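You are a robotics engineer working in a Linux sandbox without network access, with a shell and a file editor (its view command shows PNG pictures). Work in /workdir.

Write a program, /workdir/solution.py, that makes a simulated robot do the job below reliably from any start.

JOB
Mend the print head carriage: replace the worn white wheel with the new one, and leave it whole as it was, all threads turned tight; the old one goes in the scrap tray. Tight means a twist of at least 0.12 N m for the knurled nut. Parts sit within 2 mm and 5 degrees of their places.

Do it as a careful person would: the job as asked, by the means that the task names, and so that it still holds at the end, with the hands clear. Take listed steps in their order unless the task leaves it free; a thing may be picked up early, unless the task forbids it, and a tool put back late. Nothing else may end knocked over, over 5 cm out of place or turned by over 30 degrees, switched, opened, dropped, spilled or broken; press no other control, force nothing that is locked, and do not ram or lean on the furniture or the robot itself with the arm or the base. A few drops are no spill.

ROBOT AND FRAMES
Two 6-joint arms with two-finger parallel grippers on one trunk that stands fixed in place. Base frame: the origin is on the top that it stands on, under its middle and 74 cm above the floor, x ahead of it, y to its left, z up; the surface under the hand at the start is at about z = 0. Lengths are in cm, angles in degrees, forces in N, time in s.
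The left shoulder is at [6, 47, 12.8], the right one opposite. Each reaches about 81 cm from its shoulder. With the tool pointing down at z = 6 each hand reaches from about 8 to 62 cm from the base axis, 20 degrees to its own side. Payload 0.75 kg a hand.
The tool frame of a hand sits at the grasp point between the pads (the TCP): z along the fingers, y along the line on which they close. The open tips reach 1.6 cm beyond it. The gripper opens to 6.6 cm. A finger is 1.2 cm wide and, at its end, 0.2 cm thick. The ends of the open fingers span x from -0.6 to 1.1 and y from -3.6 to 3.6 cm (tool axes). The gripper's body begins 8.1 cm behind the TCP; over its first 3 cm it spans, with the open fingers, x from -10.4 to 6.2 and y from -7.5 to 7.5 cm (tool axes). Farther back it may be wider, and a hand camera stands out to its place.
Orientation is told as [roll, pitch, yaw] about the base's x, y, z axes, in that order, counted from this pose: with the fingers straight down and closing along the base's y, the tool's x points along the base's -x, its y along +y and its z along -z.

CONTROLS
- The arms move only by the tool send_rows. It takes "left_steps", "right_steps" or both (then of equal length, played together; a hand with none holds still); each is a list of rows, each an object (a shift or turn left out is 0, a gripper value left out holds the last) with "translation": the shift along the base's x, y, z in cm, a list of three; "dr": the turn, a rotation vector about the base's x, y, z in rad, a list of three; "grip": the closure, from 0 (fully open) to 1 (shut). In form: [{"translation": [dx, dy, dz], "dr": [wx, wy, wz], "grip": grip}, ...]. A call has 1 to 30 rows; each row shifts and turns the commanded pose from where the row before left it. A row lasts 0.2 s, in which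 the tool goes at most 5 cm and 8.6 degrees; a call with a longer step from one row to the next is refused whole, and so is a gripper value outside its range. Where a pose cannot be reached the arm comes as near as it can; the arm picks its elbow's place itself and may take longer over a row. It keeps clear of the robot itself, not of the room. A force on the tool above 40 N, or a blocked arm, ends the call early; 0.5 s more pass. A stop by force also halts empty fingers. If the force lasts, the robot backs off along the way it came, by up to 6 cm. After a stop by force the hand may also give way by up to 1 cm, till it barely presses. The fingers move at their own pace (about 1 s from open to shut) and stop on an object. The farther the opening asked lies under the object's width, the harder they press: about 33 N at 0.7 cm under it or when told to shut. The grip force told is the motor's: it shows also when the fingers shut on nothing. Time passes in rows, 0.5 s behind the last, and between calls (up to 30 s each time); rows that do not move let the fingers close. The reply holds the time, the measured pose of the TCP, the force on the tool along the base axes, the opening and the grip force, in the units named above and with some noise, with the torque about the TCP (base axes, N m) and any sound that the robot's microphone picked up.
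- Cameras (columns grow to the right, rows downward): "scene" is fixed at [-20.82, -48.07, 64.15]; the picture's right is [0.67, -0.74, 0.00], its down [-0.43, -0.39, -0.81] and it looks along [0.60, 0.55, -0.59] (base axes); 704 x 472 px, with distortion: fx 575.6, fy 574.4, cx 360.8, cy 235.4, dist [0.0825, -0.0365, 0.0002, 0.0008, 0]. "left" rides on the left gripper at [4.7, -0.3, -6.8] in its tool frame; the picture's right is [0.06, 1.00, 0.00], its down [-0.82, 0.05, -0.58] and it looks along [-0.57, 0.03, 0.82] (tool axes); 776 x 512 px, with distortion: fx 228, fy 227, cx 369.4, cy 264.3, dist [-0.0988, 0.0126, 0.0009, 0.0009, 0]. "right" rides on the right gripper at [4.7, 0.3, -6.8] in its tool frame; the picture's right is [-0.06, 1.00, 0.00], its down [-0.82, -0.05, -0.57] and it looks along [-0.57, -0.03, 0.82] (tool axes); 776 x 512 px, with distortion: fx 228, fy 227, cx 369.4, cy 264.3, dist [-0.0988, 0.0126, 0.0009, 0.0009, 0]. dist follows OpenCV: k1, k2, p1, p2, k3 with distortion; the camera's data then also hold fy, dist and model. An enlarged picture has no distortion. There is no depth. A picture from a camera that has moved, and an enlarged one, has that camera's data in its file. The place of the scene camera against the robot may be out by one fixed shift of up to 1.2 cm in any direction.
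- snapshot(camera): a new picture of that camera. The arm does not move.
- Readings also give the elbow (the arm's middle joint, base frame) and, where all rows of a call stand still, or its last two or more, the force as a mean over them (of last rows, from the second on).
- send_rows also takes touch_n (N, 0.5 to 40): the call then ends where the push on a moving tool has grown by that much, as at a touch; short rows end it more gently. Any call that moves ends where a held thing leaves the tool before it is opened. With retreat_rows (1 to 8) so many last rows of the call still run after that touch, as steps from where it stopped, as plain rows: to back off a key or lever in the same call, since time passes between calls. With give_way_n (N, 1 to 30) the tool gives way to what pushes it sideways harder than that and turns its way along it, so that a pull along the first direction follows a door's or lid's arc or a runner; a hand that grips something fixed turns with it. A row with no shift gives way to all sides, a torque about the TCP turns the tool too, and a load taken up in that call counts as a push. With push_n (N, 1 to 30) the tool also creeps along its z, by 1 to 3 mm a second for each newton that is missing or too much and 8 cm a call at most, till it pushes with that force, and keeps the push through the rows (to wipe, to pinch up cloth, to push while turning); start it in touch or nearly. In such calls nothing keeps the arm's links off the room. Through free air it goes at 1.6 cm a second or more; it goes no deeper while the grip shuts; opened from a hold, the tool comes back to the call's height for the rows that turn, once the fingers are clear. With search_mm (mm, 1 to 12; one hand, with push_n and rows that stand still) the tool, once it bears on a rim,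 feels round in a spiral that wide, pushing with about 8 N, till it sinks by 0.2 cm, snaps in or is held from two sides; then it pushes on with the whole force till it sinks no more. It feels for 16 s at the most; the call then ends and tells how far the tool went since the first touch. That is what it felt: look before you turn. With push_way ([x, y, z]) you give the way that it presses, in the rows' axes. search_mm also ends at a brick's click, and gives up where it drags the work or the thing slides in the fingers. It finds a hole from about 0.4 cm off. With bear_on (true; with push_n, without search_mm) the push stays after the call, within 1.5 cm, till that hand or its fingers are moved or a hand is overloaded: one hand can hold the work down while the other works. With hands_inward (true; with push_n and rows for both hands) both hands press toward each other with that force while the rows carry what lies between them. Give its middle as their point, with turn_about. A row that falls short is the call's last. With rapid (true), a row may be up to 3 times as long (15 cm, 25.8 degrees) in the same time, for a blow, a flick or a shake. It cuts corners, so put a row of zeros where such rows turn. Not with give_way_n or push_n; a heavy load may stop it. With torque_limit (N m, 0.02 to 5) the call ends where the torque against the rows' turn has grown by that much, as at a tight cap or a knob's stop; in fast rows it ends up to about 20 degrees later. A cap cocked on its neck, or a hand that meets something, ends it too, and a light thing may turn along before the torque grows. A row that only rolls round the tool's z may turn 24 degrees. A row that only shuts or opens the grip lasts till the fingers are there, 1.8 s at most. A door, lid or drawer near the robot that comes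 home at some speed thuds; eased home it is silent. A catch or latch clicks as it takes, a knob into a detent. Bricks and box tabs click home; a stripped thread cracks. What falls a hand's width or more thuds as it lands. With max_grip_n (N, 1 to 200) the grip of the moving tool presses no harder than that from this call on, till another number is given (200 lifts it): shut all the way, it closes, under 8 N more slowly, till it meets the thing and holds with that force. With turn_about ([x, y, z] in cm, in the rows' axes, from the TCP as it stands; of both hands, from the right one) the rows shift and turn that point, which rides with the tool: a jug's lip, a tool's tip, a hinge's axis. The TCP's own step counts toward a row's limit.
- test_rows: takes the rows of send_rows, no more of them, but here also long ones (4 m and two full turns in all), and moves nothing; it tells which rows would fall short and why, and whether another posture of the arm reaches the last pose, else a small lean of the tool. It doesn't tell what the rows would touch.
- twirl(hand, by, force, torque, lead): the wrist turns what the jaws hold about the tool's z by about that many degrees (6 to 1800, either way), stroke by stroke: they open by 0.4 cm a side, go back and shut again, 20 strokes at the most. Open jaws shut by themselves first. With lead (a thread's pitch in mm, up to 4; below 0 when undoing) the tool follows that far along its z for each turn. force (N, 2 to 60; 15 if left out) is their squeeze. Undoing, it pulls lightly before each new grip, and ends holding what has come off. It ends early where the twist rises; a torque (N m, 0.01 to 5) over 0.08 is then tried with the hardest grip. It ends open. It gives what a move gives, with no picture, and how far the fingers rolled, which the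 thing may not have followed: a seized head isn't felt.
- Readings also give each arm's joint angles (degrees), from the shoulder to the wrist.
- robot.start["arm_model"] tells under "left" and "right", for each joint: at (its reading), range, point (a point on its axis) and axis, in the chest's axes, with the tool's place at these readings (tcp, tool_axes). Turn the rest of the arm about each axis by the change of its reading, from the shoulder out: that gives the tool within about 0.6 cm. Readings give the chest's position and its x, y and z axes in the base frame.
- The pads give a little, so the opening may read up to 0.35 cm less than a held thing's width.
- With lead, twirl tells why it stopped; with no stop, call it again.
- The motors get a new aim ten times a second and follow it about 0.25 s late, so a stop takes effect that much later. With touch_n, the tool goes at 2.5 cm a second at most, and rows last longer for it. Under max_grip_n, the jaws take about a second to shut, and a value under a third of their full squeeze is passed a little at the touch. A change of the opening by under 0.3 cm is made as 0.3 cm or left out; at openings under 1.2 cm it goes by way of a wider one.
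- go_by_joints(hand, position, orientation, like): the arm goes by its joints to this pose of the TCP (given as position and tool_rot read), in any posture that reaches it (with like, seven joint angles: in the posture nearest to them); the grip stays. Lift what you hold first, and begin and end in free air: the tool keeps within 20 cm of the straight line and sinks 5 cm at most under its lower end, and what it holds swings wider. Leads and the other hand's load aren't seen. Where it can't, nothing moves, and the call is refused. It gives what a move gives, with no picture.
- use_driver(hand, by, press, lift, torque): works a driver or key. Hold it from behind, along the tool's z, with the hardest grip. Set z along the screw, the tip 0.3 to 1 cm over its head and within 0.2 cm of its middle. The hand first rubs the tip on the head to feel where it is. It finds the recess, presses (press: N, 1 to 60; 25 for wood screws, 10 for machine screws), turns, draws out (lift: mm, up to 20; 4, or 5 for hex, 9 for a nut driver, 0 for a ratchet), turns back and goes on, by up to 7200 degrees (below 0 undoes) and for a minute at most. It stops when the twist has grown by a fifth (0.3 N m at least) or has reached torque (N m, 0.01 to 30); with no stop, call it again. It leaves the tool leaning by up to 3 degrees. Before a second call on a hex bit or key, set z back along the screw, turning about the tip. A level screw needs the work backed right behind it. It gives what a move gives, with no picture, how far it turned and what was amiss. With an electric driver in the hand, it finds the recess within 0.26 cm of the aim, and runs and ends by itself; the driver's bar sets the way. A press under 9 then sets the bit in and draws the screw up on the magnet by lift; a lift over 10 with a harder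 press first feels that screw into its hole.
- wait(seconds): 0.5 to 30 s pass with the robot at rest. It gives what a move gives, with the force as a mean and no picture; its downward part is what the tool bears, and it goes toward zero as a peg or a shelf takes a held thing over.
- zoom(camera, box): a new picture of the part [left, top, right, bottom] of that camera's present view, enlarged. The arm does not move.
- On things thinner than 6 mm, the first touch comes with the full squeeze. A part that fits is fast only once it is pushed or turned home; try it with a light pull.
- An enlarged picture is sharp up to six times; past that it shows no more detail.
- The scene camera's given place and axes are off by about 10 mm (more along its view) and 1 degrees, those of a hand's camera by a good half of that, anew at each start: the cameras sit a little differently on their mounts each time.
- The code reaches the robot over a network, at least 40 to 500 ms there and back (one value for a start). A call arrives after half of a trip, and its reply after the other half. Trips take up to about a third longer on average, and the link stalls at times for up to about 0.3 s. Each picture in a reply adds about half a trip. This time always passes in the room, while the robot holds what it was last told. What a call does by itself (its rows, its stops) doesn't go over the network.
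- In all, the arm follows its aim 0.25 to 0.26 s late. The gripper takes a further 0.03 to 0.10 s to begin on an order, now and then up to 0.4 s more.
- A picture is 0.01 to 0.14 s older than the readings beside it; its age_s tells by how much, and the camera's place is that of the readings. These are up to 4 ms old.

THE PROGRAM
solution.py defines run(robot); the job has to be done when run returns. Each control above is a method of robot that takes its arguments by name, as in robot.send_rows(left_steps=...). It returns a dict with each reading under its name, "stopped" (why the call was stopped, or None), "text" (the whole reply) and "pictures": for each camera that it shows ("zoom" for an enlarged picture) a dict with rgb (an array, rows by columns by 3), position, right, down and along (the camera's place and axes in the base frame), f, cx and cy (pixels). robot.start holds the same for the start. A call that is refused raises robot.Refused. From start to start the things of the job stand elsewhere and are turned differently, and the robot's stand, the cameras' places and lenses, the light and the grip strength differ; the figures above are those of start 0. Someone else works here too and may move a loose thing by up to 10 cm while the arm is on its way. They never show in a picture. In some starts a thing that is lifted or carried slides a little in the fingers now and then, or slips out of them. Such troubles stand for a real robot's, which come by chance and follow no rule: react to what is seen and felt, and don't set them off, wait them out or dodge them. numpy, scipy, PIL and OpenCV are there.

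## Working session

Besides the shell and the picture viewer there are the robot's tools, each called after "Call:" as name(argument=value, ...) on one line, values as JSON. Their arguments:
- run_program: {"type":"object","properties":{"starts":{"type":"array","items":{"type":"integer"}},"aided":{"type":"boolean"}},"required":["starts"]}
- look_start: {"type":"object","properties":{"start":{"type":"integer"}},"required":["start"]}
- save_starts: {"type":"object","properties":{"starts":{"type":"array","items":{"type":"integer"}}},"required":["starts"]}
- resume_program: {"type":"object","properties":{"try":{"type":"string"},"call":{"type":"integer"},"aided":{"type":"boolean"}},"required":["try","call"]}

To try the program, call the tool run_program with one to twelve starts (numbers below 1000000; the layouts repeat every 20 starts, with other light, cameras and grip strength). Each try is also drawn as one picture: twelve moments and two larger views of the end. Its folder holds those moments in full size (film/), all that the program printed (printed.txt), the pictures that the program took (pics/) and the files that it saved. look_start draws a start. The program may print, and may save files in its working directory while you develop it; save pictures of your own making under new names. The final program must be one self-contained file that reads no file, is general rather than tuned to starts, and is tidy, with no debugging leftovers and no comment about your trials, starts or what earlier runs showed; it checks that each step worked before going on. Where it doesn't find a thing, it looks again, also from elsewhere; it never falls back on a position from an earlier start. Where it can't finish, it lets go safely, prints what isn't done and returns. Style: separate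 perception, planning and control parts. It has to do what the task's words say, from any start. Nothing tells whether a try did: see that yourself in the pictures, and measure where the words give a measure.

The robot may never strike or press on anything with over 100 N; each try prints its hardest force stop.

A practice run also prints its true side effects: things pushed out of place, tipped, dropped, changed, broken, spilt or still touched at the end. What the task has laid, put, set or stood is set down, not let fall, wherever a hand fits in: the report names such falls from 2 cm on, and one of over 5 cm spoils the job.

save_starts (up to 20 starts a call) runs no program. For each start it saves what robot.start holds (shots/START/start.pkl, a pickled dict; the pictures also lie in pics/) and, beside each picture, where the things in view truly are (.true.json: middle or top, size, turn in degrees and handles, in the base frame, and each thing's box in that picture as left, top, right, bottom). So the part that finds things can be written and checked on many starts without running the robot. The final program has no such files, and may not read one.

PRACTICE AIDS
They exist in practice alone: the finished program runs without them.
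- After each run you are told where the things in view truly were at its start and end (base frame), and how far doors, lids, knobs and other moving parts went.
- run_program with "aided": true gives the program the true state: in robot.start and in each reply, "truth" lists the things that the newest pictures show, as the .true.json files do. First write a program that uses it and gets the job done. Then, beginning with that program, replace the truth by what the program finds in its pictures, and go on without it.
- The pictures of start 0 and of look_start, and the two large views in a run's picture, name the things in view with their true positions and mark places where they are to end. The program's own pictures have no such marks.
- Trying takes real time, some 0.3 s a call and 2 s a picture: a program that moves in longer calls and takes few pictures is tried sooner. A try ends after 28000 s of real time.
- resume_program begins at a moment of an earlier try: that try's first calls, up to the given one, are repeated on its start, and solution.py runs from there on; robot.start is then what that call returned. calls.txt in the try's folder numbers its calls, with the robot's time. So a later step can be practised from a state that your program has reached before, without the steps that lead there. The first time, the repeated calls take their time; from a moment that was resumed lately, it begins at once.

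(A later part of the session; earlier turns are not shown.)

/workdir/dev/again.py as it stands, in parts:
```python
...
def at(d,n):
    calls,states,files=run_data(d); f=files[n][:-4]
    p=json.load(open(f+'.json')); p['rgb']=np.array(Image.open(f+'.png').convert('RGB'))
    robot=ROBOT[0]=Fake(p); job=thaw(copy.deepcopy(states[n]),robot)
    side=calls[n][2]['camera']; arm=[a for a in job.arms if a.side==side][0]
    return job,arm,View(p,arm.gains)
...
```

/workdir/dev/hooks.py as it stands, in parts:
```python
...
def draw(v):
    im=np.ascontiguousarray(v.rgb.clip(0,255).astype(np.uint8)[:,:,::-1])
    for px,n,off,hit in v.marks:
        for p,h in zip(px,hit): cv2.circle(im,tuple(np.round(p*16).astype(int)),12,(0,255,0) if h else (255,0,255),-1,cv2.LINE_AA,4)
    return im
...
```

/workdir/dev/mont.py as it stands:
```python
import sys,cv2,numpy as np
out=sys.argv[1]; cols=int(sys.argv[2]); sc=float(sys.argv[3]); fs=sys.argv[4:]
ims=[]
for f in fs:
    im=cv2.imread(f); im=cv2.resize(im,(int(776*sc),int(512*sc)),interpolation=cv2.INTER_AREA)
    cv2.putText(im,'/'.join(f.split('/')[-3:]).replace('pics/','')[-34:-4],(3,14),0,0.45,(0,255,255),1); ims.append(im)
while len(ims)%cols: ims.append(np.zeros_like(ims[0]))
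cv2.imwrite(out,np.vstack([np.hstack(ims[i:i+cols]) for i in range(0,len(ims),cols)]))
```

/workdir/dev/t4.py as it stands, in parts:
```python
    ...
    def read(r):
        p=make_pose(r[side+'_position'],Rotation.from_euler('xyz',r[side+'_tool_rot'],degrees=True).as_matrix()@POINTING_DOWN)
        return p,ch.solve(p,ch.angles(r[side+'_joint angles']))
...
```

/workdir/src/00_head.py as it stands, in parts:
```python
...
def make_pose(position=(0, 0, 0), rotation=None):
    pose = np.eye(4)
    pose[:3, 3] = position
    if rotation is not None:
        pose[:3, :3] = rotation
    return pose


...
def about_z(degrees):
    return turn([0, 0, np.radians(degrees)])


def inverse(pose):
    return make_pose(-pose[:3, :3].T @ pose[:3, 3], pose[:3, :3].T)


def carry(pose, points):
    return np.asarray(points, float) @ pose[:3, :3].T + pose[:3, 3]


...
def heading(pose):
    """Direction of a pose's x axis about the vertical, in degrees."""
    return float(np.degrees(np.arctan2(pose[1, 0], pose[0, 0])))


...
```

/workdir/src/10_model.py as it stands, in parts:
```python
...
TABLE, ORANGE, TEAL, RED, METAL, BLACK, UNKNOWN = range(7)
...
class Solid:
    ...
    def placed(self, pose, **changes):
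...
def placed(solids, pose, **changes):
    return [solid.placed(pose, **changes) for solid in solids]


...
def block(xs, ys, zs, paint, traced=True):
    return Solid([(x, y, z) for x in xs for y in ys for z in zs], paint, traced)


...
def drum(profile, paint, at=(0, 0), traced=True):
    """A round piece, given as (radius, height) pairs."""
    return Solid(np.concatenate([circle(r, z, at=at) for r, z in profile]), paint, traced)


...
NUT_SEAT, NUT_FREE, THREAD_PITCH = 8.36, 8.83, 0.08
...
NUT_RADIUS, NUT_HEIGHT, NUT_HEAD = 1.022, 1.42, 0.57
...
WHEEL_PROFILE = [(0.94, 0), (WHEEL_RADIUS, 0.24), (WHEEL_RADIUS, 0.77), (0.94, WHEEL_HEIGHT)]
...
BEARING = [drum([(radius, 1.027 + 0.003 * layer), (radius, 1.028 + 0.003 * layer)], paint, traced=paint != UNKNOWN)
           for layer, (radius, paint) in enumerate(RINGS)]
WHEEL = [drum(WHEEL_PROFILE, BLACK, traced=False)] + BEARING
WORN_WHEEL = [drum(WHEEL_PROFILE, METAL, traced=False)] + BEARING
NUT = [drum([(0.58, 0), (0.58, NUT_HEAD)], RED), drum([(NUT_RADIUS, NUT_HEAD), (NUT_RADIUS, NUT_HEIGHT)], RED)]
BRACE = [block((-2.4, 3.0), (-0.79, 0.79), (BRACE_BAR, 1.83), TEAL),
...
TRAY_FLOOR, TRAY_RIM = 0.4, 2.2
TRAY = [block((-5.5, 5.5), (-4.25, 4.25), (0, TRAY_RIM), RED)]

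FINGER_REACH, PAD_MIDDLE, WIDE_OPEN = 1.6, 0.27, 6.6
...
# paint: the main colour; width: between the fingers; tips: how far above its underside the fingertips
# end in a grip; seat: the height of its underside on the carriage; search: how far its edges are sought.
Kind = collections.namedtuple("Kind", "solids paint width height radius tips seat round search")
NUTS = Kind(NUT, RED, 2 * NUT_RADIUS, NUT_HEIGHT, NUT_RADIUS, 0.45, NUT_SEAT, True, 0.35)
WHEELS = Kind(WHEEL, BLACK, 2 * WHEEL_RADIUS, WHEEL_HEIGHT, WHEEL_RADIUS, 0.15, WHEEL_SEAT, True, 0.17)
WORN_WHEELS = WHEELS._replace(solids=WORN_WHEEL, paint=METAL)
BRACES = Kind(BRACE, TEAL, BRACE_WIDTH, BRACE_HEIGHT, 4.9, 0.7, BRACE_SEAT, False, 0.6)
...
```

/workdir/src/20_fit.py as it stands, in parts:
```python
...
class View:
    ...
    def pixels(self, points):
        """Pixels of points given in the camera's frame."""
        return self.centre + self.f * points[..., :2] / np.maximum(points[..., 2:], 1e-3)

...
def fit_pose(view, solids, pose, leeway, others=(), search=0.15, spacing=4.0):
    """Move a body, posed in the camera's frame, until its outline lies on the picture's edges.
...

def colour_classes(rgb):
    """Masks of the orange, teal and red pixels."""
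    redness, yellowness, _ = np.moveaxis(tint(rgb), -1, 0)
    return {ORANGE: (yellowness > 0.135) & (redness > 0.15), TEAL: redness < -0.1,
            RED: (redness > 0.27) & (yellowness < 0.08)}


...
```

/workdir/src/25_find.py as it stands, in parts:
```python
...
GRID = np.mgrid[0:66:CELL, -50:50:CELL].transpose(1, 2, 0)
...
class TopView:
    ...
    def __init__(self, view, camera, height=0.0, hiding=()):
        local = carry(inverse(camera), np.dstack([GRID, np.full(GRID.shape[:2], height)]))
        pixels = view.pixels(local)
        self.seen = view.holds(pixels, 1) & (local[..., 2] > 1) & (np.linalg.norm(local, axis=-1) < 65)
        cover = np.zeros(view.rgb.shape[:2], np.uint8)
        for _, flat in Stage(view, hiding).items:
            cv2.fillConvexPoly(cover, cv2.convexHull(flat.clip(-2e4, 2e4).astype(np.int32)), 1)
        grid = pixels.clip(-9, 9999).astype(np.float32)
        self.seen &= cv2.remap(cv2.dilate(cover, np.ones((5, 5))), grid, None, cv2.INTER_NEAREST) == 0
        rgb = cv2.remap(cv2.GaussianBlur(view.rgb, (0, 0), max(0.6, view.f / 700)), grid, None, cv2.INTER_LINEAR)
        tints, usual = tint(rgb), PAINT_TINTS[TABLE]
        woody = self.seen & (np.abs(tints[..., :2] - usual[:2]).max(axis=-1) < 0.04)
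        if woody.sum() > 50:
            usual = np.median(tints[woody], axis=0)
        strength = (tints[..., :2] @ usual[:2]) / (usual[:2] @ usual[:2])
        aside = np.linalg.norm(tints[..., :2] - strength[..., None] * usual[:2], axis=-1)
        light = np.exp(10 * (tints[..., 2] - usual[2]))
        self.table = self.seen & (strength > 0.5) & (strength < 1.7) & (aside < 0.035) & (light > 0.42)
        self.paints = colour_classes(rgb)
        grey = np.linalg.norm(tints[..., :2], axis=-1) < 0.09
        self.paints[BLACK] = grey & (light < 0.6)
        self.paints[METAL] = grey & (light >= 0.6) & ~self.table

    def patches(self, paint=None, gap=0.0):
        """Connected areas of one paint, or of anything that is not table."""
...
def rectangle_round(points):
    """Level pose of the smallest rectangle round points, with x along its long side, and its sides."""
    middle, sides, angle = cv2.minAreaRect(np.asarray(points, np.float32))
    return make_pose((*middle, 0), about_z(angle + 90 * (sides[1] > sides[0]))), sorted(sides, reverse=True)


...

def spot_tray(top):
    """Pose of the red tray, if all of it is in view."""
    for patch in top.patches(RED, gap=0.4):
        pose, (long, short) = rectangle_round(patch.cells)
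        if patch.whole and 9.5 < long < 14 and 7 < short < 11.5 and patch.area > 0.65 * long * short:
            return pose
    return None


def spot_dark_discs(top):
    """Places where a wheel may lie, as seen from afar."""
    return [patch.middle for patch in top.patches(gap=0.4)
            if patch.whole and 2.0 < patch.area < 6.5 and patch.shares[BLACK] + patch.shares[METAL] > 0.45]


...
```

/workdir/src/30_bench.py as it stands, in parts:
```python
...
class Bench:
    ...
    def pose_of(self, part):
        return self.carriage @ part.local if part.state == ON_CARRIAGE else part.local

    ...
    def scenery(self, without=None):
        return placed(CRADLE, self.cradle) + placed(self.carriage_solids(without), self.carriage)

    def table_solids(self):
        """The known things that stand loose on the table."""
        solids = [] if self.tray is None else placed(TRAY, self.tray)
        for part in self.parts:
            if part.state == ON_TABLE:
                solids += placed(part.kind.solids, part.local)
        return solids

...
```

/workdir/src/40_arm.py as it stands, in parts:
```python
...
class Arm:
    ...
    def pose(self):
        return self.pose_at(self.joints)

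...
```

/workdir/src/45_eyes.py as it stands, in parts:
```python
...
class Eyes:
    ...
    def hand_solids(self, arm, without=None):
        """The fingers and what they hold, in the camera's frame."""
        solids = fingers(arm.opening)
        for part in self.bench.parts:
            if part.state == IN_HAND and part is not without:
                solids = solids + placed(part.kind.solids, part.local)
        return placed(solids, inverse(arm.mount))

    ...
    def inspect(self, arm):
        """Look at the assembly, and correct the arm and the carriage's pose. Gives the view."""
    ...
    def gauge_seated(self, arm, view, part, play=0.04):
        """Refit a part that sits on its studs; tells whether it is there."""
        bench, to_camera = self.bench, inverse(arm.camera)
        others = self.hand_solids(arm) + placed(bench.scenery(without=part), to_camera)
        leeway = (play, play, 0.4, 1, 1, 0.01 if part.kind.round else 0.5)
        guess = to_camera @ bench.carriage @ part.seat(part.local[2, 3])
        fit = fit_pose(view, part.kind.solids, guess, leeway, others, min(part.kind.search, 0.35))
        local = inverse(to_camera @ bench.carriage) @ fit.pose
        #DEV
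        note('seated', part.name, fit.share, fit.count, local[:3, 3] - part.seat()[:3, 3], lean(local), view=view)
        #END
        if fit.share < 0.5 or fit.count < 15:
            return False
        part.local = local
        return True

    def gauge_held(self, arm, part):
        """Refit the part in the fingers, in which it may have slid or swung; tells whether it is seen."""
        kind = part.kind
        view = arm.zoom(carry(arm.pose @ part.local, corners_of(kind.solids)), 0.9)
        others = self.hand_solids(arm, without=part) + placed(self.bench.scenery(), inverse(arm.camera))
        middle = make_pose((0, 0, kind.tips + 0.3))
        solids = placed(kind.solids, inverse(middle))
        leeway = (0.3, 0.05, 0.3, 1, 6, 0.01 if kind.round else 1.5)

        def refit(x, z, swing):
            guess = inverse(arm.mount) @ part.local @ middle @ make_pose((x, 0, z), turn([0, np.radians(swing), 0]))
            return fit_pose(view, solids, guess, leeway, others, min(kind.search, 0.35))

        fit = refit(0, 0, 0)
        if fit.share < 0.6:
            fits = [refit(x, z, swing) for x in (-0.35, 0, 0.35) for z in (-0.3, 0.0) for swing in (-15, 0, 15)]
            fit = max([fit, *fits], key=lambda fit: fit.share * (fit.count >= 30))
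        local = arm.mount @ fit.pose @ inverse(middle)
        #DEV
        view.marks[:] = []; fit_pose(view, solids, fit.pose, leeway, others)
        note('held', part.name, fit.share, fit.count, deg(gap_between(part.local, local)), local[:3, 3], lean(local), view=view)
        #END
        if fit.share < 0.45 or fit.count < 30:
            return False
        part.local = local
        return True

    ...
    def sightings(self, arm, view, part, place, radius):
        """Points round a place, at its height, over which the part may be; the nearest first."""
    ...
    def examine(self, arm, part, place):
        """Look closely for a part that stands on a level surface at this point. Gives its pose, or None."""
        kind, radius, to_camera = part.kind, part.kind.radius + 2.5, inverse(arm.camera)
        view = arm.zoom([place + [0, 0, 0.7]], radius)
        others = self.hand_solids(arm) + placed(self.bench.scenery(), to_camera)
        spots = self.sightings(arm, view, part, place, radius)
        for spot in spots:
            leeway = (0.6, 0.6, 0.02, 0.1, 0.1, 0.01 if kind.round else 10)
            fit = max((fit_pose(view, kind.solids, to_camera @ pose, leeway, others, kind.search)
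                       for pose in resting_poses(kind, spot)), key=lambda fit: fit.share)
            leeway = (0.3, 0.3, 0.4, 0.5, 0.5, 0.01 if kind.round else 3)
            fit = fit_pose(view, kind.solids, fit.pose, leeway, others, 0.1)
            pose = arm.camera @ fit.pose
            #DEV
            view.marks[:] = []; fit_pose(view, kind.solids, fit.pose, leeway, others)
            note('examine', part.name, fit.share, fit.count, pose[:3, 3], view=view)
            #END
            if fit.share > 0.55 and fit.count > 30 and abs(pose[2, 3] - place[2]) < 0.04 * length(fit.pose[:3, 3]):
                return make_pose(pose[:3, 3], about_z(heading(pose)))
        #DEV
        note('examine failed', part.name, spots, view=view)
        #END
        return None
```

View /workdir/view/a.png

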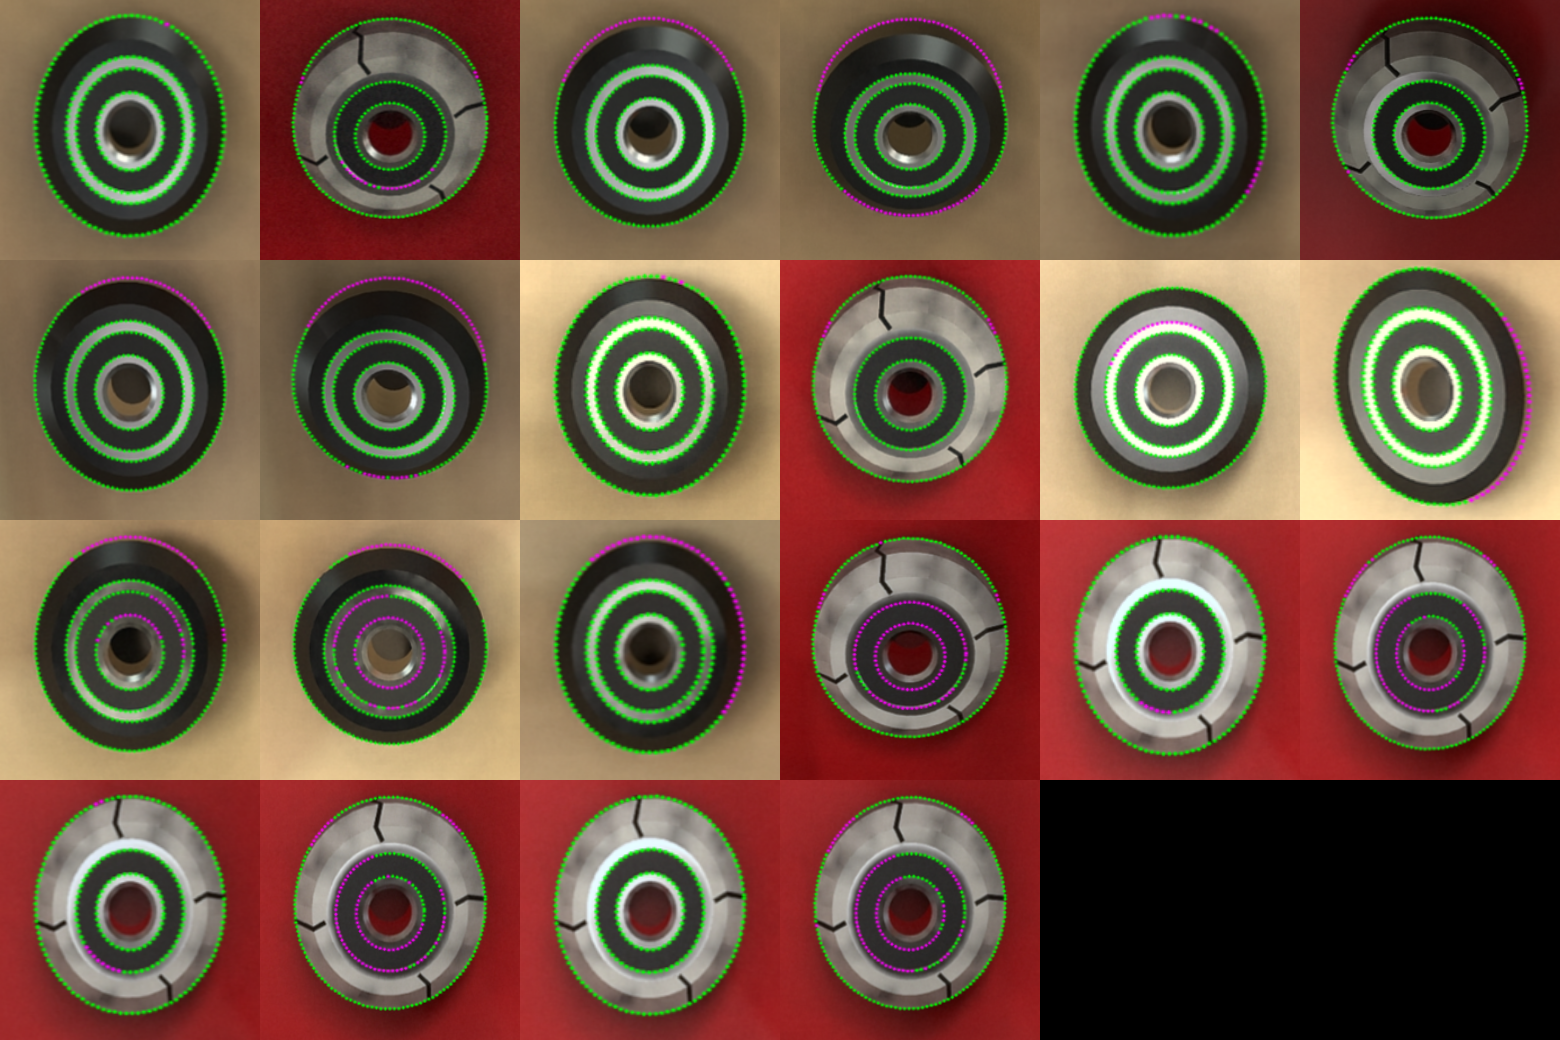

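```bash
cd /workdir; cat > dev/t24.py <<'E'
exec(open('/workdir/dev/again.py').read())
tiles=[]
for d in sorted(glob.glob('runs/01[4-7]_*')):
    if not os.path.exists(d+'/states.z'): continue
    L=[l for l in open(d+'/notes.txt') if (' held' in l or ' seated' in l) and 'wheel' in l]
    for l in L:
        n=int(l.split()[0]); out=[]
        for traced in (False,True):
            try: job,arm,view=at(d,n)
            except Exception as e: print('skip',d,n); break
            b=job.bench; part=b.worn if 'worn' in l else b.spare
            part.kind=part.kind._replace(solids=[drum(WHEEL_PROFILE,part.kind.paint,traced=traced)]+BEARING)
            got=[]
            def note(*a,view=None): got.append((a,view))
            if ' held' in l: job.eyes.gauge_held(arm,part)
            else:
                v=job.eyes.inspect(arm); v.marks=[]; job.eyes.gauge_seated(arm,v,part)
            a,v=got[-1]; out.append('%.2f %3d %s %.1f'%(a[2],a[3],a[-2],a[-1]))
        else:
            P=inverse(arm.camera)@(arm.pose@part.local if ' held' in l else b.pose_of(part))
            p=v.pixels(carry(P,(0,0,.8))); s=int(v.f/P[2,3]*3.4)
            tiles.append(cv2.resize(cv2.getRectSubPix(draw(v),(s,s),tuple(map(float,p))),(260,260)))
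            print(d[-10:],n,l.split()[2],part.name[4:8],' | '.join(out))
tiles=tiles[:24]
while len(tiles)%6: tiles.append(tiles[0]*0)
cv2.imwrite('view/a.png',np.vstack([np.hstack(tiles[i:i+6]) for i in range(0,len(tiles),6)]))
E
python3 dev/t24.py
```

```text
014_start1 469 seated worn 0.98  59 [-0.    0.03 -0.01] 0.3 | 0.98  59 [-0.    0.03 -0.01] 0.3
014_start1 522 seated worn 1.00  60 [ 0.   -0.01  0.04] 0.1 | 1.00  60 [ 0.   -0.01  0.04] 0.1
014_start1 573 seated worn 0.98  60 [0.   0.02 0.05] 0.2 | 0.98  60 [0.   0.02 0.05] 0.2
014_start1 627 seated worn 0.98  60 [-0.    0.02  0.02] 0.2 | 0.98  60 [-0.    0.02  0.02] 0.2
014_start1 679 seated worn 1.00  59 [0.   0.   0.02] 0.0 | 1.00  59 [0.   0.   0.02] 0.0
014_start9 392 seated worn 0.97  57 [-0.   -0.   -0.01] 0.0 | 0.97  57 [-0.   -0.   -0.01] 0.0
014_start9 443 seated worn 0.98  59 [-0.    0.01  0.02] 0.1 | 0.98  59 [-0.    0.01  0.02] 0.1
014_start9 500 seated worn 0.00   0 [-0.  0.  0.] 0.0 | 0.00   0 [-0.  0.  0.] 0.0
014_start9 503 seated worn 0.00   0 [0.   0.   0.03] 0.0 | 0.00   0 [0.   0.   0.03] 0.0
017_start1 330 seated worn 0.97  58 [ 0.   -0.02  0.04] 0.2 | 0.97  58 [ 0.   -0.02  0.04] 0.2
017_start1 401 held worn 0.95 191 [0.13 0.   1.73] 0.9 | 0.85 366 [0.18 0.   1.61] 1.5
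017_start1 429 held new  1.00 345 [ 0.27 -0.    1.78] 0.8 | 0.94 473 [ 0.29 -0.    1.76] 1.2
017_start1 453 seated new  1.00 102 [-0.01 -0.01 -0.02] 0.2 | 0.91 158 [-0.01 -0.01  0.02] 0.4
17_start40 328 seated worn 1.00  60 [0.   0.   0.06] 0.1 | 1.00  60 [0.   0.   0.06] 0.1
17_start40 364 held worn 1.00 205 [0.26 0.   1.69] 0.6 | 0.80 331 [0.28 0.01 1.65] 0.8
17_start40 387 held new  1.00 351 [0.23 0.   1.79] 0.4 | 0.93 475 [0.25 0.01 1.77] 0.9
17_start40 401 seated new  1.00 108 [-0.01  0.01 -0.02] 0.2 | 0.90 163 [-0.01  0.01  0.02] 0.5
017_start5 407 seated worn 0.95  59 [-0.   -0.01  0.07] 0.1 | 0.95  59 [-0.   -0.01  0.07] 0.1
017_start5 448 held worn 0.92 188 [ 0.33 -0.    1.83] 0.9 | 0.84 362 [ 0.32 -0.    1.77] 1.3
017_start5 485 held new  0.85 308 [0.28 0.   1.92] 11.3 | 0.88 457 [ 0.2  -0.01  1.97] 14.4
017_start5 499 seated new  0.59  67 [-0.   -0.02 -0.02] 0.2 | 0.72 142 [-0.01 -0.02  0.07] 0.3
017_start9 359 seated worn 0.98  57 [ 0.   -0.04  0.  ] 0.4 | 0.98  57 [ 0.   -0.04  0.  ] 0.4
017_start9 397 held worn 1.00 205 [ 0.3  -0.    1.61] 0.5 | 0.83 360 [ 0.32 -0.    1.57] 0.5
```

View /workdir/view/a.png

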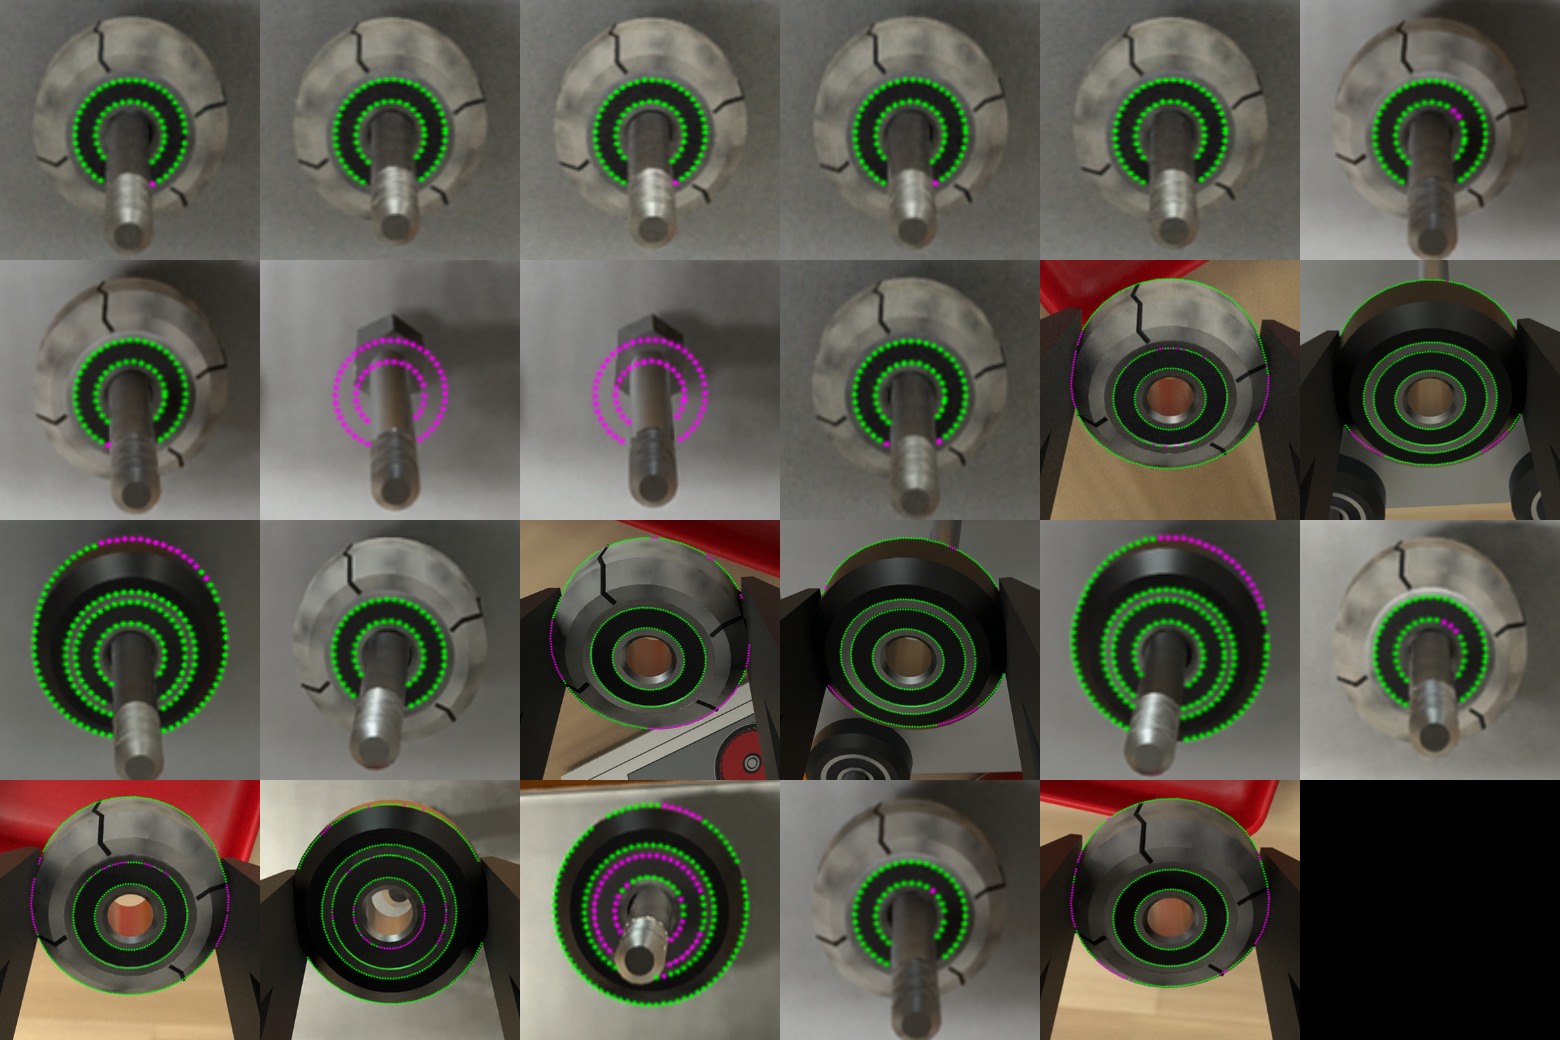

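```bash
cd /workdir; cp -r src src_017; python3 - <<'E'
import re
def sub(f,a,b,n=1):
    s=open(f).read(); assert s.count(a)>=1,(f,a); assert n==0 or s.count(a)==n,(f,a,s.count(a)); open(f,'w').write(s.replace(a,b))
m='src/10_model.py'
sub(m,'''WHEEL = [drum(WHEEL_PROFILE, BLACK, traced=False)] + BEARING
WORN_WHEEL = [drum(WHEEL_PROFILE, METAL, traced=False)] + BEARING
''','''SHADED_BEARING = placed(BEARING[:1], np.eye(4), paint=BLACK)
WHEEL = [drum(WHEEL_PROFILE, BLACK)] + BEARING
WORN_WHEEL = [drum(WHEEL_PROFILE, METAL)] + BEARING
''')
sub(m,'''TRAY = [block((-5.5, 5.5), (-4.25, 4.25), (0, TRAY_RIM), RED)]
''','''TRAY = [block((-5.5, 5.5), (-4.25, 4.25), (0, TRAY_FLOOR), RED)] + [
    wall for side in (-1, 1) for wall in (block((side * 5.2, side * 5.5), (-4.25, 4.25), (0, TRAY_RIM), RED),
                                          block((-5.5, 5.5), (side * 3.95, side * 4.25), (0, TRAY_RIM), RED))]
''')
sub(m,'''# end in a grip; seat: the height of its underside on the carriage; search: how far its edges are sought.
Kind = collections.namedtuple("Kind", "solids paint width height radius tips seat round search")
NUTS = Kind(NUT, RED, 2 * NUT_RADIUS, NUT_HEIGHT, NUT_RADIUS, 0.45, NUT_SEAT, True, 0.35)''',
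'''# end in a grip; seat: the height of its underside on the carriage; search: how far its edges are sought;
# shaded: how it looks where its bright metal mirrors the dark hand.
Kind = collections.namedtuple("Kind", "solids paint width height radius tips seat round search shaded", defaults=[None])
NUTS = Kind(NUT, RED, 2 * NUT_RADIUS, NUT_HEIGHT, NUT_RADIUS, 0.66, NUT_SEAT, True, 0.35)''')
sub(m,'WHEELS._replace(solids=WORN_WHEEL, paint=METAL)','WHEELS._replace(solids=WORN_WHEEL, paint=METAL, shaded=WORN_WHEEL[:1] + SHADED_BEARING)')

f='src/20_fit.py'
sub(f,'''def colour_classes(rgb):''','''def fit_part(view, kind, pose, leeway, others, search, pivot=0.0):
    """Fit a part in whichever of its looks suits best; the leeway is about a point at the pivot's height."""
    lift = make_pose((0, 0, pivot))
    fit = max((fit_pose(view, placed(solids, inverse(lift)), pose @ lift, leeway, others, search)
               for solids in (kind.solids, kind.shaded) if solids), key=lambda fit: fit.count)
    return fit._replace(pose=fit.pose @ inverse(lift))


def colour_classes(rgb):''')

f='src/25_find.py'
sub(f,'''        local = carry(inverse(camera), np.dstack([GRID, np.full(GRID.shape[:2], height)]))
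''','''        self.view, self.camera, self.hiding = view, camera, list(hiding)
        local = carry(inverse(camera), np.dstack([GRID, np.full(GRID.shape[:2], height)]))
''')
s=open(f).read(); a=s.index('def spot_tray'); b=s.index('def spot_dark_discs')
s=s[:a]+'''def spot_tray(top):
    """Pose of the red tray, if most of its outline is in view."""
    for patch in top.patches(RED, gap=0.4):
        if 50 < patch.area < 150:
            guess = inverse(top.camera) @ rectangle_round(patch.cells)[0]
            fit = max((fit_pose(top.view, TRAY, guess @ make_pose(rotation=about_z(yaw)), (2, 2, 0.3, 1, 1, 15),
                                top.hiding, 1.5, spacing=3.0) for yaw in (0, 90)), key=lambda fit: fit.count)
            if fit.share > 0.65 and 3.0 * fit.count * fit.pose[2, 3] / top.view.f > 22:
                pose = top.camera @ fit.pose
                return make_pose((*pose[:2, 3], 0), about_z(heading(pose)))
    return None


'''+s[b:]
open(f,'w').write(s)

f='src/30_bench.py'
sub(f,'''    def table_solids(self):
        """The known things that stand loose on the table."""
        solids = [] if self.tray is None else placed(TRAY, self.tray)
''','''    def tray_solids(self):
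        return [] if self.tray is None else placed(TRAY, self.tray)

    def in_tray(self, place):
        return self.tray is not None and bool(np.all(np.abs(carry(inverse(self.tray), (*place[:2], 0))[:2]) < (5.2, 3.95)))

    def table_solids(self):
        """The known things that stand loose on the table."""
        solids = self.tray_solids()
''')

f='src/45_eyes.py'
sub(f,'''        others = self.hand_solids(arm) + placed(bench.scenery(without=part), to_camera)
        leeway = (play''','''        others = self.hand_solids(arm) + placed(bench.scenery(without=part) + bench.table_solids(), to_camera)
        leeway = (play''')
sub(f,'fit = fit_pose(view, part.kind.solids, guess, leeway, others, min(part.kind.search, 0.35))','fit = fit_part(view, part.kind, guess, leeway, others, min(part.kind.search, 0.35))')
sub(f,'''        others = self.hand_solids(arm, without=part) + placed(self.bench.scenery(), inverse(arm.camera))
        middle = make_pose((0, 0, kind.tips + 0.3))
        solids = placed(kind.solids, inverse(middle))
''','''        others = (self.hand_solids(arm, without=part)
                  + placed(self.bench.scenery() + self.bench.table_solids(), inverse(arm.camera)))
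        middle = make_pose((0, 0, kind.tips + 0.3))
''')
sub(f,'''            return fit_pose(view, solids, guess, leeway, others, min(kind.search, 0.35))
''','''            return fit_part(view, kind, guess @ inverse(middle), leeway, others, min(kind.search, 0.35), middle[2, 3])
''')
sub(f,'local = arm.mount @ fit.pose @ inverse(middle)','local = arm.mount @ fit.pose')
sub(f,'view.marks[:] = []; fit_pose(view, solids, fit.pose, leeway, others)','view.marks[:] = []; fit_part(view, kind, fit.pose, leeway, others, 0.1, middle[2, 3])')
sub(f,'''        others = self.hand_solids(arm) + placed(self.bench.scenery(), to_camera)
        spots = self.sightings(arm, view, part, place, radius)''','''        others = self.hand_solids(arm) + placed(self.bench.scenery() + self.bench.tray_solids(), to_camera)
        spots = self.sightings(arm, view, part, place, radius)''')
sub(f,'fit = max((fit_pose(view, kind.solids, to_camera @ pose,','fit = max((fit_part(view, kind, to_camera @ pose,')
sub(f,'fit = fit_pose(view, kind.solids, fit.pose, leeway, others, 0.1)','fit = fit_part(view, kind, fit.pose, leeway, others, 0.1)')
sub(f,'view.marks[:] = []; fit_pose(view, kind.solids, fit.pose, leeway, others)','view.marks[:] = []; fit_part(view, kind, fit.pose, leeway, others, 0.1)')
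sub(f,'if fit.share > 0.55 and fit.count > 30 and','if fit.share > 0.5 and fit.count > 30 and')
E
cat > dev/t25.py <<'E'
exec(open('/workdir/dev/again.py').read())
for d in sorted(glob.glob('runs/017_*')):
    for l in open(d+'/notes.txt'):
        w=l.split()
        if not w[0].isdigit(): continue
        n=int(w[0])
        if w[2]=='seated' and float(l.split('[')[0].split()[-2])<0.8 or w[2]=='held' or (w[2]=='examine' and 'worn' in l and 'failed' not in l and n<414):
            job,arm,view=at(d,n); b=job.bench; part=[p for p in b.parts if p.name in l][0]
            print(d[-7:],'OLD',l.strip()[:110]); print('        NEW ',end='')
            if w[2]=='seated': QUIET[0]=True; v=job.eyes.inspect(arm); QUIET[0]=False; job.eyes.gauge_seated(arm,v,part)
            elif w[2]=='held': job.eyes.gauge_held(arm,part)
            else: job.eyes.examine(arm,part,np.r_[part.local[:2,3],0.4])
E
python3 dev/t25.py | cut -c1-130
```

```text
_start1 OLD 103 160s held nut 1 0.76 158 [-0.   0.  -0.2  0.1  1.3  0. ] [0.27 0.   1.99] 1.72
        NEW held nut 1 0.76 158 [-0.   0.  -0.2  0.1  1.3  0. ] [0.27 0.   1.99] 1.70
_start1 OLD 195 314s held nut 2 0.75 158 [ 0.1 -0.   0.   0.   1.5  0. ] [ 0.22 -0.    1.96] 2.01
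        NEW held nut 2 0.75 159 [ 0.1 -0.   0.   0.   1.4  0. ] [ 0.22 -0.    1.96] 1.96
_start1 OLD 240 404s seated nut 3 0.73 45 [-0.   0.   0.3] 0.07
        NEW seated nut 3 0.83 38 [-0.   0.   0.3] 0.06
_start1 OLD 260 445s seated nut 3 0.74 46 [ 0.   -0.    0.43] 0.03
        NEW seated nut 3 0.81 39 [ 0.   -0.    0.44] 0.03
_start1 OLD 274 459s held nut 3 0.75 158 [ 0.1  0.1 -0.6 -0.1  1.5 -0. ] [0.39 0.01 2.03] 2.32
        NEW held nut 3 0.75 159 [ 0.1  0.1 -0.6 -0.1  1.5 -0. ] [0.39 0.01 2.03] 2.31
_start1 OLD 317 512s held the brace 0.68 264 [-0.1  0.1  0.1 -0.2  0.1  0. ] [-0.41  0.01  2.19] 0.28
        NEW held the brace 0.67 260 [-0.1  0.1  0.1 -0.2  0.1  0. ] [-0.4   0.01  2.19] 0.28
_start1 OLD 401 626s held the worn wheel 0.95 191 [-1.3  0.   0.2  0.  -0.6 -0. ] [0.13 0.   1.73] 0.89
        NEW held the worn wheel 0.84 362 [-0.8  0.  -0.9 -0.3 -1.4 -0. ] [0.18 0.   1.61] 1.52
_start1 OLD 410 640s examine the worn wheel 0.98 118 [30.79 11.06  0.63]
        NEW examine the worn wheel 0.91 233 [30.77 10.99  0.86]
_start1 OLD 429 666s held the new wheel 1.00 345 [-0.6 -0.   0.5  0.2  0.5  0. ] [ 0.27 -0.    1.78] 0.81
        NEW held the new wheel 0.94 473 [-0.4 -0.   0.3  0.1  1.   0. ] [ 0.29 -0.    1.76] 1.22
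_start1 OLD 471 723s held the brace 0.79 275 [-0.5  0.1  0.7 -0.4  0.6  0.1] [-0.39  0.01  2.45] 0.65
        NEW held the brace 0.79 275 [-0.5  0.1  0.7 -0.4  0.6  0.1] [-0.39  0.01  2.45] 0.65
_start1 OLD 507 778s held nut 1 0.72 136 [-0.   0.   1.4  0.   1.  -0. ] [0.21 0.   2.26] 1.03
        NEW held nut 1 0.72 136 [-0.   0.   1.4  0.   0.9 -0. ] [0.21 0.   2.27] 0.91
_start1 OLD 615 954s held nut 2 0.76 143 [-0.5 -0.   1.5  0.1 -0.4 -0. ] [ 0.25 -0.    2.27] 0.62
        NEW held nut 2 0.75 139 [-0.5 -0.   1.5  0.1 -0.4 -0. ] [ 0.25 -0.    2.26] 0.61
_start1 OLD 708 1106s held nut 3 0.64 126 [-1.3  0.   2.1 -0.2  0.1  0. ] [0.19 0.   2.25] 0.56
        NEW held nut 3 0.63 83 [-0.8 -0.1  1.5 -0.1  1.4  0. ] [ 0.24 -0.01  2.19] 1.86
start40 OLD 108 156s held nut 1 0.81 157 [-0.4 -0.   0.2  0.2  1.3  0. ] [ 0.35 -0.    2.08] 1.66
        NEW held nut 1 0.81 157 [-0.4 -0.   0.2  0.2  1.2  0. ] [ 0.35 -0.    2.08] 1.63
start40 OLD 189 292s held nut 2 0.79 152 [-0.3 -0.   0.3  0.3  1.4  0. ] [ 0.24 -0.    2.09] 1.40
        NEW held nut 2 0.79 152 [-0.3 -0.   0.3  0.3  1.4  0. ] [ 0.24 -0.    2.09] 1.36
start40 OLD 271 428s held nut 3 0.85 165 [-0.4 -0.   0.3  0.3  0.9  0. ] [ 0.38 -0.    2.07] 1.27
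        NEW held nut 3 0.85 164 [-0.3  0.   0.2  0.3  1.   0. ] [0.38 0.   2.07] 1.29
start40 OLD 315 472s held the brace 0.70 228 [-0.1 -0.2 -0.   0.1  0.1  0.4] [-0.28 -0.02  2.21] 1.12
        NEW held the brace 0.70 228 [-0.1 -0.2 -0.   0.1  0.1  0.4] [-0.28 -0.02  2.21] 1.12
start40 OLD 364 526s held the worn wheel 1.00 205 [ 0.2  0.  -0.   0.2 -0.6  0. ] [0.26 0.   1.69] 0.64
        NEW held the worn wheel 0.80 329 [ 0.4  0.1 -0.4  0.2 -0.8  0. ] [0.28 0.01 1.65] 0.82
start40 OLD 371 537s examine the worn wheel 1.00 118 [37.68 -7.37  0.47]
        NEW examine the worn wheel 0.96 241 [37.68 -7.36  0.51]
start40 OLD 387 559s held the new wheel 1.00 351 [ 0.3  0.   0.4 -0.   0.5 -0. ] [0.23 0.   1.79] 0.44
        NEW held the new wheel 0.93 475 [ 0.5  0.1  0.3 -0.3  0.9 -0. ] [0.25 0.01 1.77] 0.91
start40 OLD 417 601s held the brace 0.80 244 [-0.1 -0.1 -0.1  0.2  0.2 -0.3] [-0.39 -0.01  2.35] 0.66
        NEW held the brace 0.80 244 [-0.1 -0.1 -0.1  0.2  0.2 -0.3] [-0.39 -0.01  2.35] 0.66
start40 OLD 447 634s held nut 1 0.75 144 [-0.4  0.   0.9  0.3  1.4 -0. ] [0.16 0.   2.21] 1.45
        NEW held nut 1 0.75 144 [-0.4  0.   0.9  0.3  1.4 -0. ] [0.16 0.   2.21] 1.42
start40 OLD 535 774s held nut 2 0.79 150 [-0.3  0.1  1.2  0.2  0.8  0. ] [0.16 0.01 2.04] 0.53
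        NEW held nut 2 0.78 150 [-0.3  0.1  1.2  0.2  0.8  0. ] [0.16 0.01 2.04] 0.49
start40 OLD 630 918s held nut 3 0.83 147 [-0.1  0.   0.8  0.2  1.7 -0. ] [0.23 0.   2.2 ] 1.83
        NEW held nut 3 0.83 146 [-0.1  0.1  0.8  0.2  1.8 -0. ] [0.23 0.01 2.2 ] 1.85
start40 OLD 643 932s held nut 3 0.83 145 [ 0.2 -0.  -0.   0.3  1.  -0. ] [0.25 0.   2.2 ] 2.81
        NEW held nut 3 0.82 143 [ 0.2 -0.  -0.   0.3  1.  -0. ] [0.25 0.   2.2 ] 2.81
start40 OLD 704 1026s seated nut 3 0.79 50 [0.   0.   0.03] 0.04
        NEW seated nut 3 0.97 31 [0.   0.   0.04] 0.06
_start5 OLD 130 167s held nut 1 0.76 156 [ 0.5  0.   0.3  0.2  2.8 -0. ] [0.3 0.  2.1] 2.31
        NEW held nut 1 0.76 156 [ 0.5  0.   0.3  0.2  2.8 -0. ] [0.3 0.  2.1] 2.31
_start5 OLD 208 293s held nut 2 0.74 153 [ 0.5 -0.1 -0.1  0.2  3.1  0. ] [ 0.34 -0.01  2.07] 3.33
        NEW held nut 2 0.74 154 [ 0.5 -0.1 -0.1  0.2  3.2  0. ] [ 0.34 -0.01  2.06] 3.38
_start5 OLD 255 377s seated nut 3 0.55 36 [ 0.   -0.01  0.21] 0.10
        NEW seated nut 3 0.74 28 [ 0.   -0.01  0.2 ] 0.07
_start5 OLD 284 429s seated nut 3 0.52 34 [ 0.01 -0.    0.38] 0.20
        NEW seated nut 3 0.76 28 [0.01 0.   0.35] 0.15
_start5 OLD 297 454s seated nut 3 0.64 42 [-0.01 -0.02  0.36] 0.18
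        NEW seated nut 3 0.76 29 [-0.01 -0.01  0.33] 0.20
_start5 OLD 311 479s seated nut 3 0.57 37 [-0.   -0.02  0.36] 0.19
        NEW seated nut 3 0.76 29 [-0.01 -0.02  0.32] 0.21
_start5 OLD 321 501s seated nut 3 0.51 33 [-0.   -0.01  0.36] 0.13
        NEW seated nut 3 0.70 26 [-0.01 -0.01  0.33] 0.13
_start5 OLD 342 539s seated nut 3 0.58 38 [0.01 0.   0.43] 0.15
        NEW seated nut 3 0.71 27 [0.01 0.   0.42] 0.13
_start5 OLD 355 550s held nut 3 0.77 163 [ 0.8  0.1 -0.8  0.1  2.7 -0. ] [0.35 0.01 2.06] 2.96
        NEW held nut 3 0.77 163 [ 0.8  0.1 -0.8  0.1  2.7 -0. ] [0.35 0.01 2.06] 2.97
_start5 OLD 394 592s held the brace 0.78 298 [-0.3  0.1 -0.6 -0.3  0.  -0.2] [-0.31  0.01  2.26] 0.57
        NEW held the brace 0.78 296 [-0.3  0.1 -0.6 -0.3  0.  -0.2] [-0.31  0.01  2.26] 0.56
_start5 OLD 448 645s held the worn wheel 0.92 188 [ 0.5 -0.   0.2  0.2  1.   0. ] [ 0.33 -0.    1.83] 0.86
        NEW held the worn wheel 0.84 363 [ 0.4 -0.  -0.5 -0.1 -1.1 -0. ] [ 0.32 -0.    1.77] 1.33
_start5 OLD 485 695s held the new wheel 0.85 308 [ 0.1  0.   0.4 -0.   0.4 -0. ] [0.28 0.   1.92] 11.33
        NEW held the new wheel 0.88 457 [-0.7 -0.1  0.8  0.2 -2.8  0.1] [ 0.2  -0.01  1.97] 14.44
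_start5 OLD 499 709s seated the new wheel 0.59 67 [-0.   -0.02 -0.02] 0.25
        NEW seated the new wheel 0.72 142 [-0.01 -0.02  0.07] 0.29
_start5 OLD 518 738s held the brace 0.82 275 [-0.3 -0.   0.7 -0.2  0.2  0.1] [-0.38 -0.    2.31] 0.38
        NEW held the brace 0.82 274 [-0.3 -0.   0.7 -0.2  0.2  0.1] [-0.38 -0.    2.31] 0.38
_start5 OLD 531 748s held the brace 0.85 286 [ 0.   0.   0.  -0.2 -0.   0. ] [-0.38  0.    2.31] 0.26
        NEW held the brace 0.84 282 [ 0.   0.   0.  -0.2 -0.   0. ] [-0.38  0.    2.32] 0.26
_start5 OLD 558 789s held nut 1 0.64 127 [ 0.2 -0.1  1.1  0.2  2.3  0. ] [ 0.28 -0.01  2.26] 2.43
        NEW held nut 1 0.63 125 [ 0.2 -0.1  1.1  0.2  2.2  0. ] [ 0.28 -0.01  2.26] 2.29
_start5 OLD 669 953s held nut 2 0.70 140 [ 0.1 -0.   1.6  0.1  2.7  0. ] [ 0.33 -0.    2.19] 2.81
        NEW held nut 2 0.70 140 [ 0.1 -0.   1.5  0.1  2.7  0. ] [ 0.33 -0.    2.19] 2.90
_start5 OLD 780 1114s held nut 3 0.60 119 [-0.3 -0.   2.  -0.  -1.3 -0. ] [ 0.18 -0.    2.26] 1.34
        NEW held nut 3 0.62 76 [ 0.5  0.3 -0.1  0.1 15.1  0. ] [0.26 0.03 2.05] 15.09
_start9 OLD 118 172s held nut 1 0.79 165 [-0.1 -0.  -0.1  0.   1.6  0. ] [ 0.32 -0.    1.98] 2.58
        NEW held nut 1 0.79 165 [-0.1 -0.  -0.1  0.   1.5  0. ] [ 0.32 -0.    1.98] 2.54
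_start9 OLD 207 319s held nut 2 0.79 157 [-0.3 -0.1 -0.1 -0.1  1.2  0. ] [ 0.27 -0.01  2.14] 1.98
        NEW held nut 2 0.79 156 [-0.3 -0.1 -0.1 -0.1  1.2  0. ] [ 0.27 -0.01  2.14] 2.00
_start9 OLD 261 419s seated nut 3 0.72 47 [0.01 0.02 0.26] 0.22
        NEW seated nut 3 0.90 27 [0.02 0.01 0.31] 0.22
_start9 OLD 285 470s seated nut 3 0.73 47 [0.02 0.01 0.43] 0.22
        NEW seated nut 3 0.86 25 [0.02 0.01 0.49] 0.20
_start9 OLD 303 488s held nut 3 0.80 164 [ 0.5  0.1 -0.6  0.2  2.3  0. ] [0.28 0.01 2.01] 3.18
        NEW held nut 3 0.80 165 [ 0.5  0.1 -0.6  0.1  2.2  0. ] [0.28 0.01 2.01] 3.11
_start9 OLD 345 538s held the brace 0.68 264 [-0.   0.1  0.1 -0.4 -0.1 -0.2] [-0.34  0.01  2.25] 0.32
        NEW held the brace 0.68 264 [-0.   0.1  0.1 -0.4 -0.1 -0.2] [-0.34  0.01  2.25] 0.32
_start9 OLD 397 598s held the worn wheel 1.00 205 [ 0.2 -0.  -0.3  0.4  0.  -0. ] [ 0.3  -0.    1.61] 0.50
        NEW held the worn wheel 0.82 356 [ 0.3 -0.  -0.6  0.2 -0.5 -0. ] [ 0.32 -0.    1.57] 0.46
_start9 OLD 404 611s examine the worn wheel 0.34 41 [26.78 12.47  0.64]
        NEW examine the worn wheel 0.91 199 [26.86 12.58  0.56]
_start9 OLD 409 618s examine the worn wheel 0.90 88 [26.85 12.65  0.46]
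        NEW examine the worn wheel 0.97 200 [26.85 12.64  0.63]
_start9 OLD 413 622s examine the worn wheel 0.29 36 [26.95 12.67  0.13]
        NEW examine the worn wheel 0.65 173 [26.88 12.59  0.72]
```

```bash
cd /workdir; python3 dev/mont.py view/a.png 3 0.66 runs/017_start1/v0103_held.jpg runs/017_start1/v0507_held.jpg runs/017_start1/v0708_held.jpg runs/017_start5/v0558_held.jpg runs/017_start5/v0780_held.jpg runs/017_start40/v0630_held.jpg runs/017_start1/v0317_held.jpg runs/017_start1/v0471_held.jpg runs/017_start5/v0518_held.jpg
```

```text
(no output)
```

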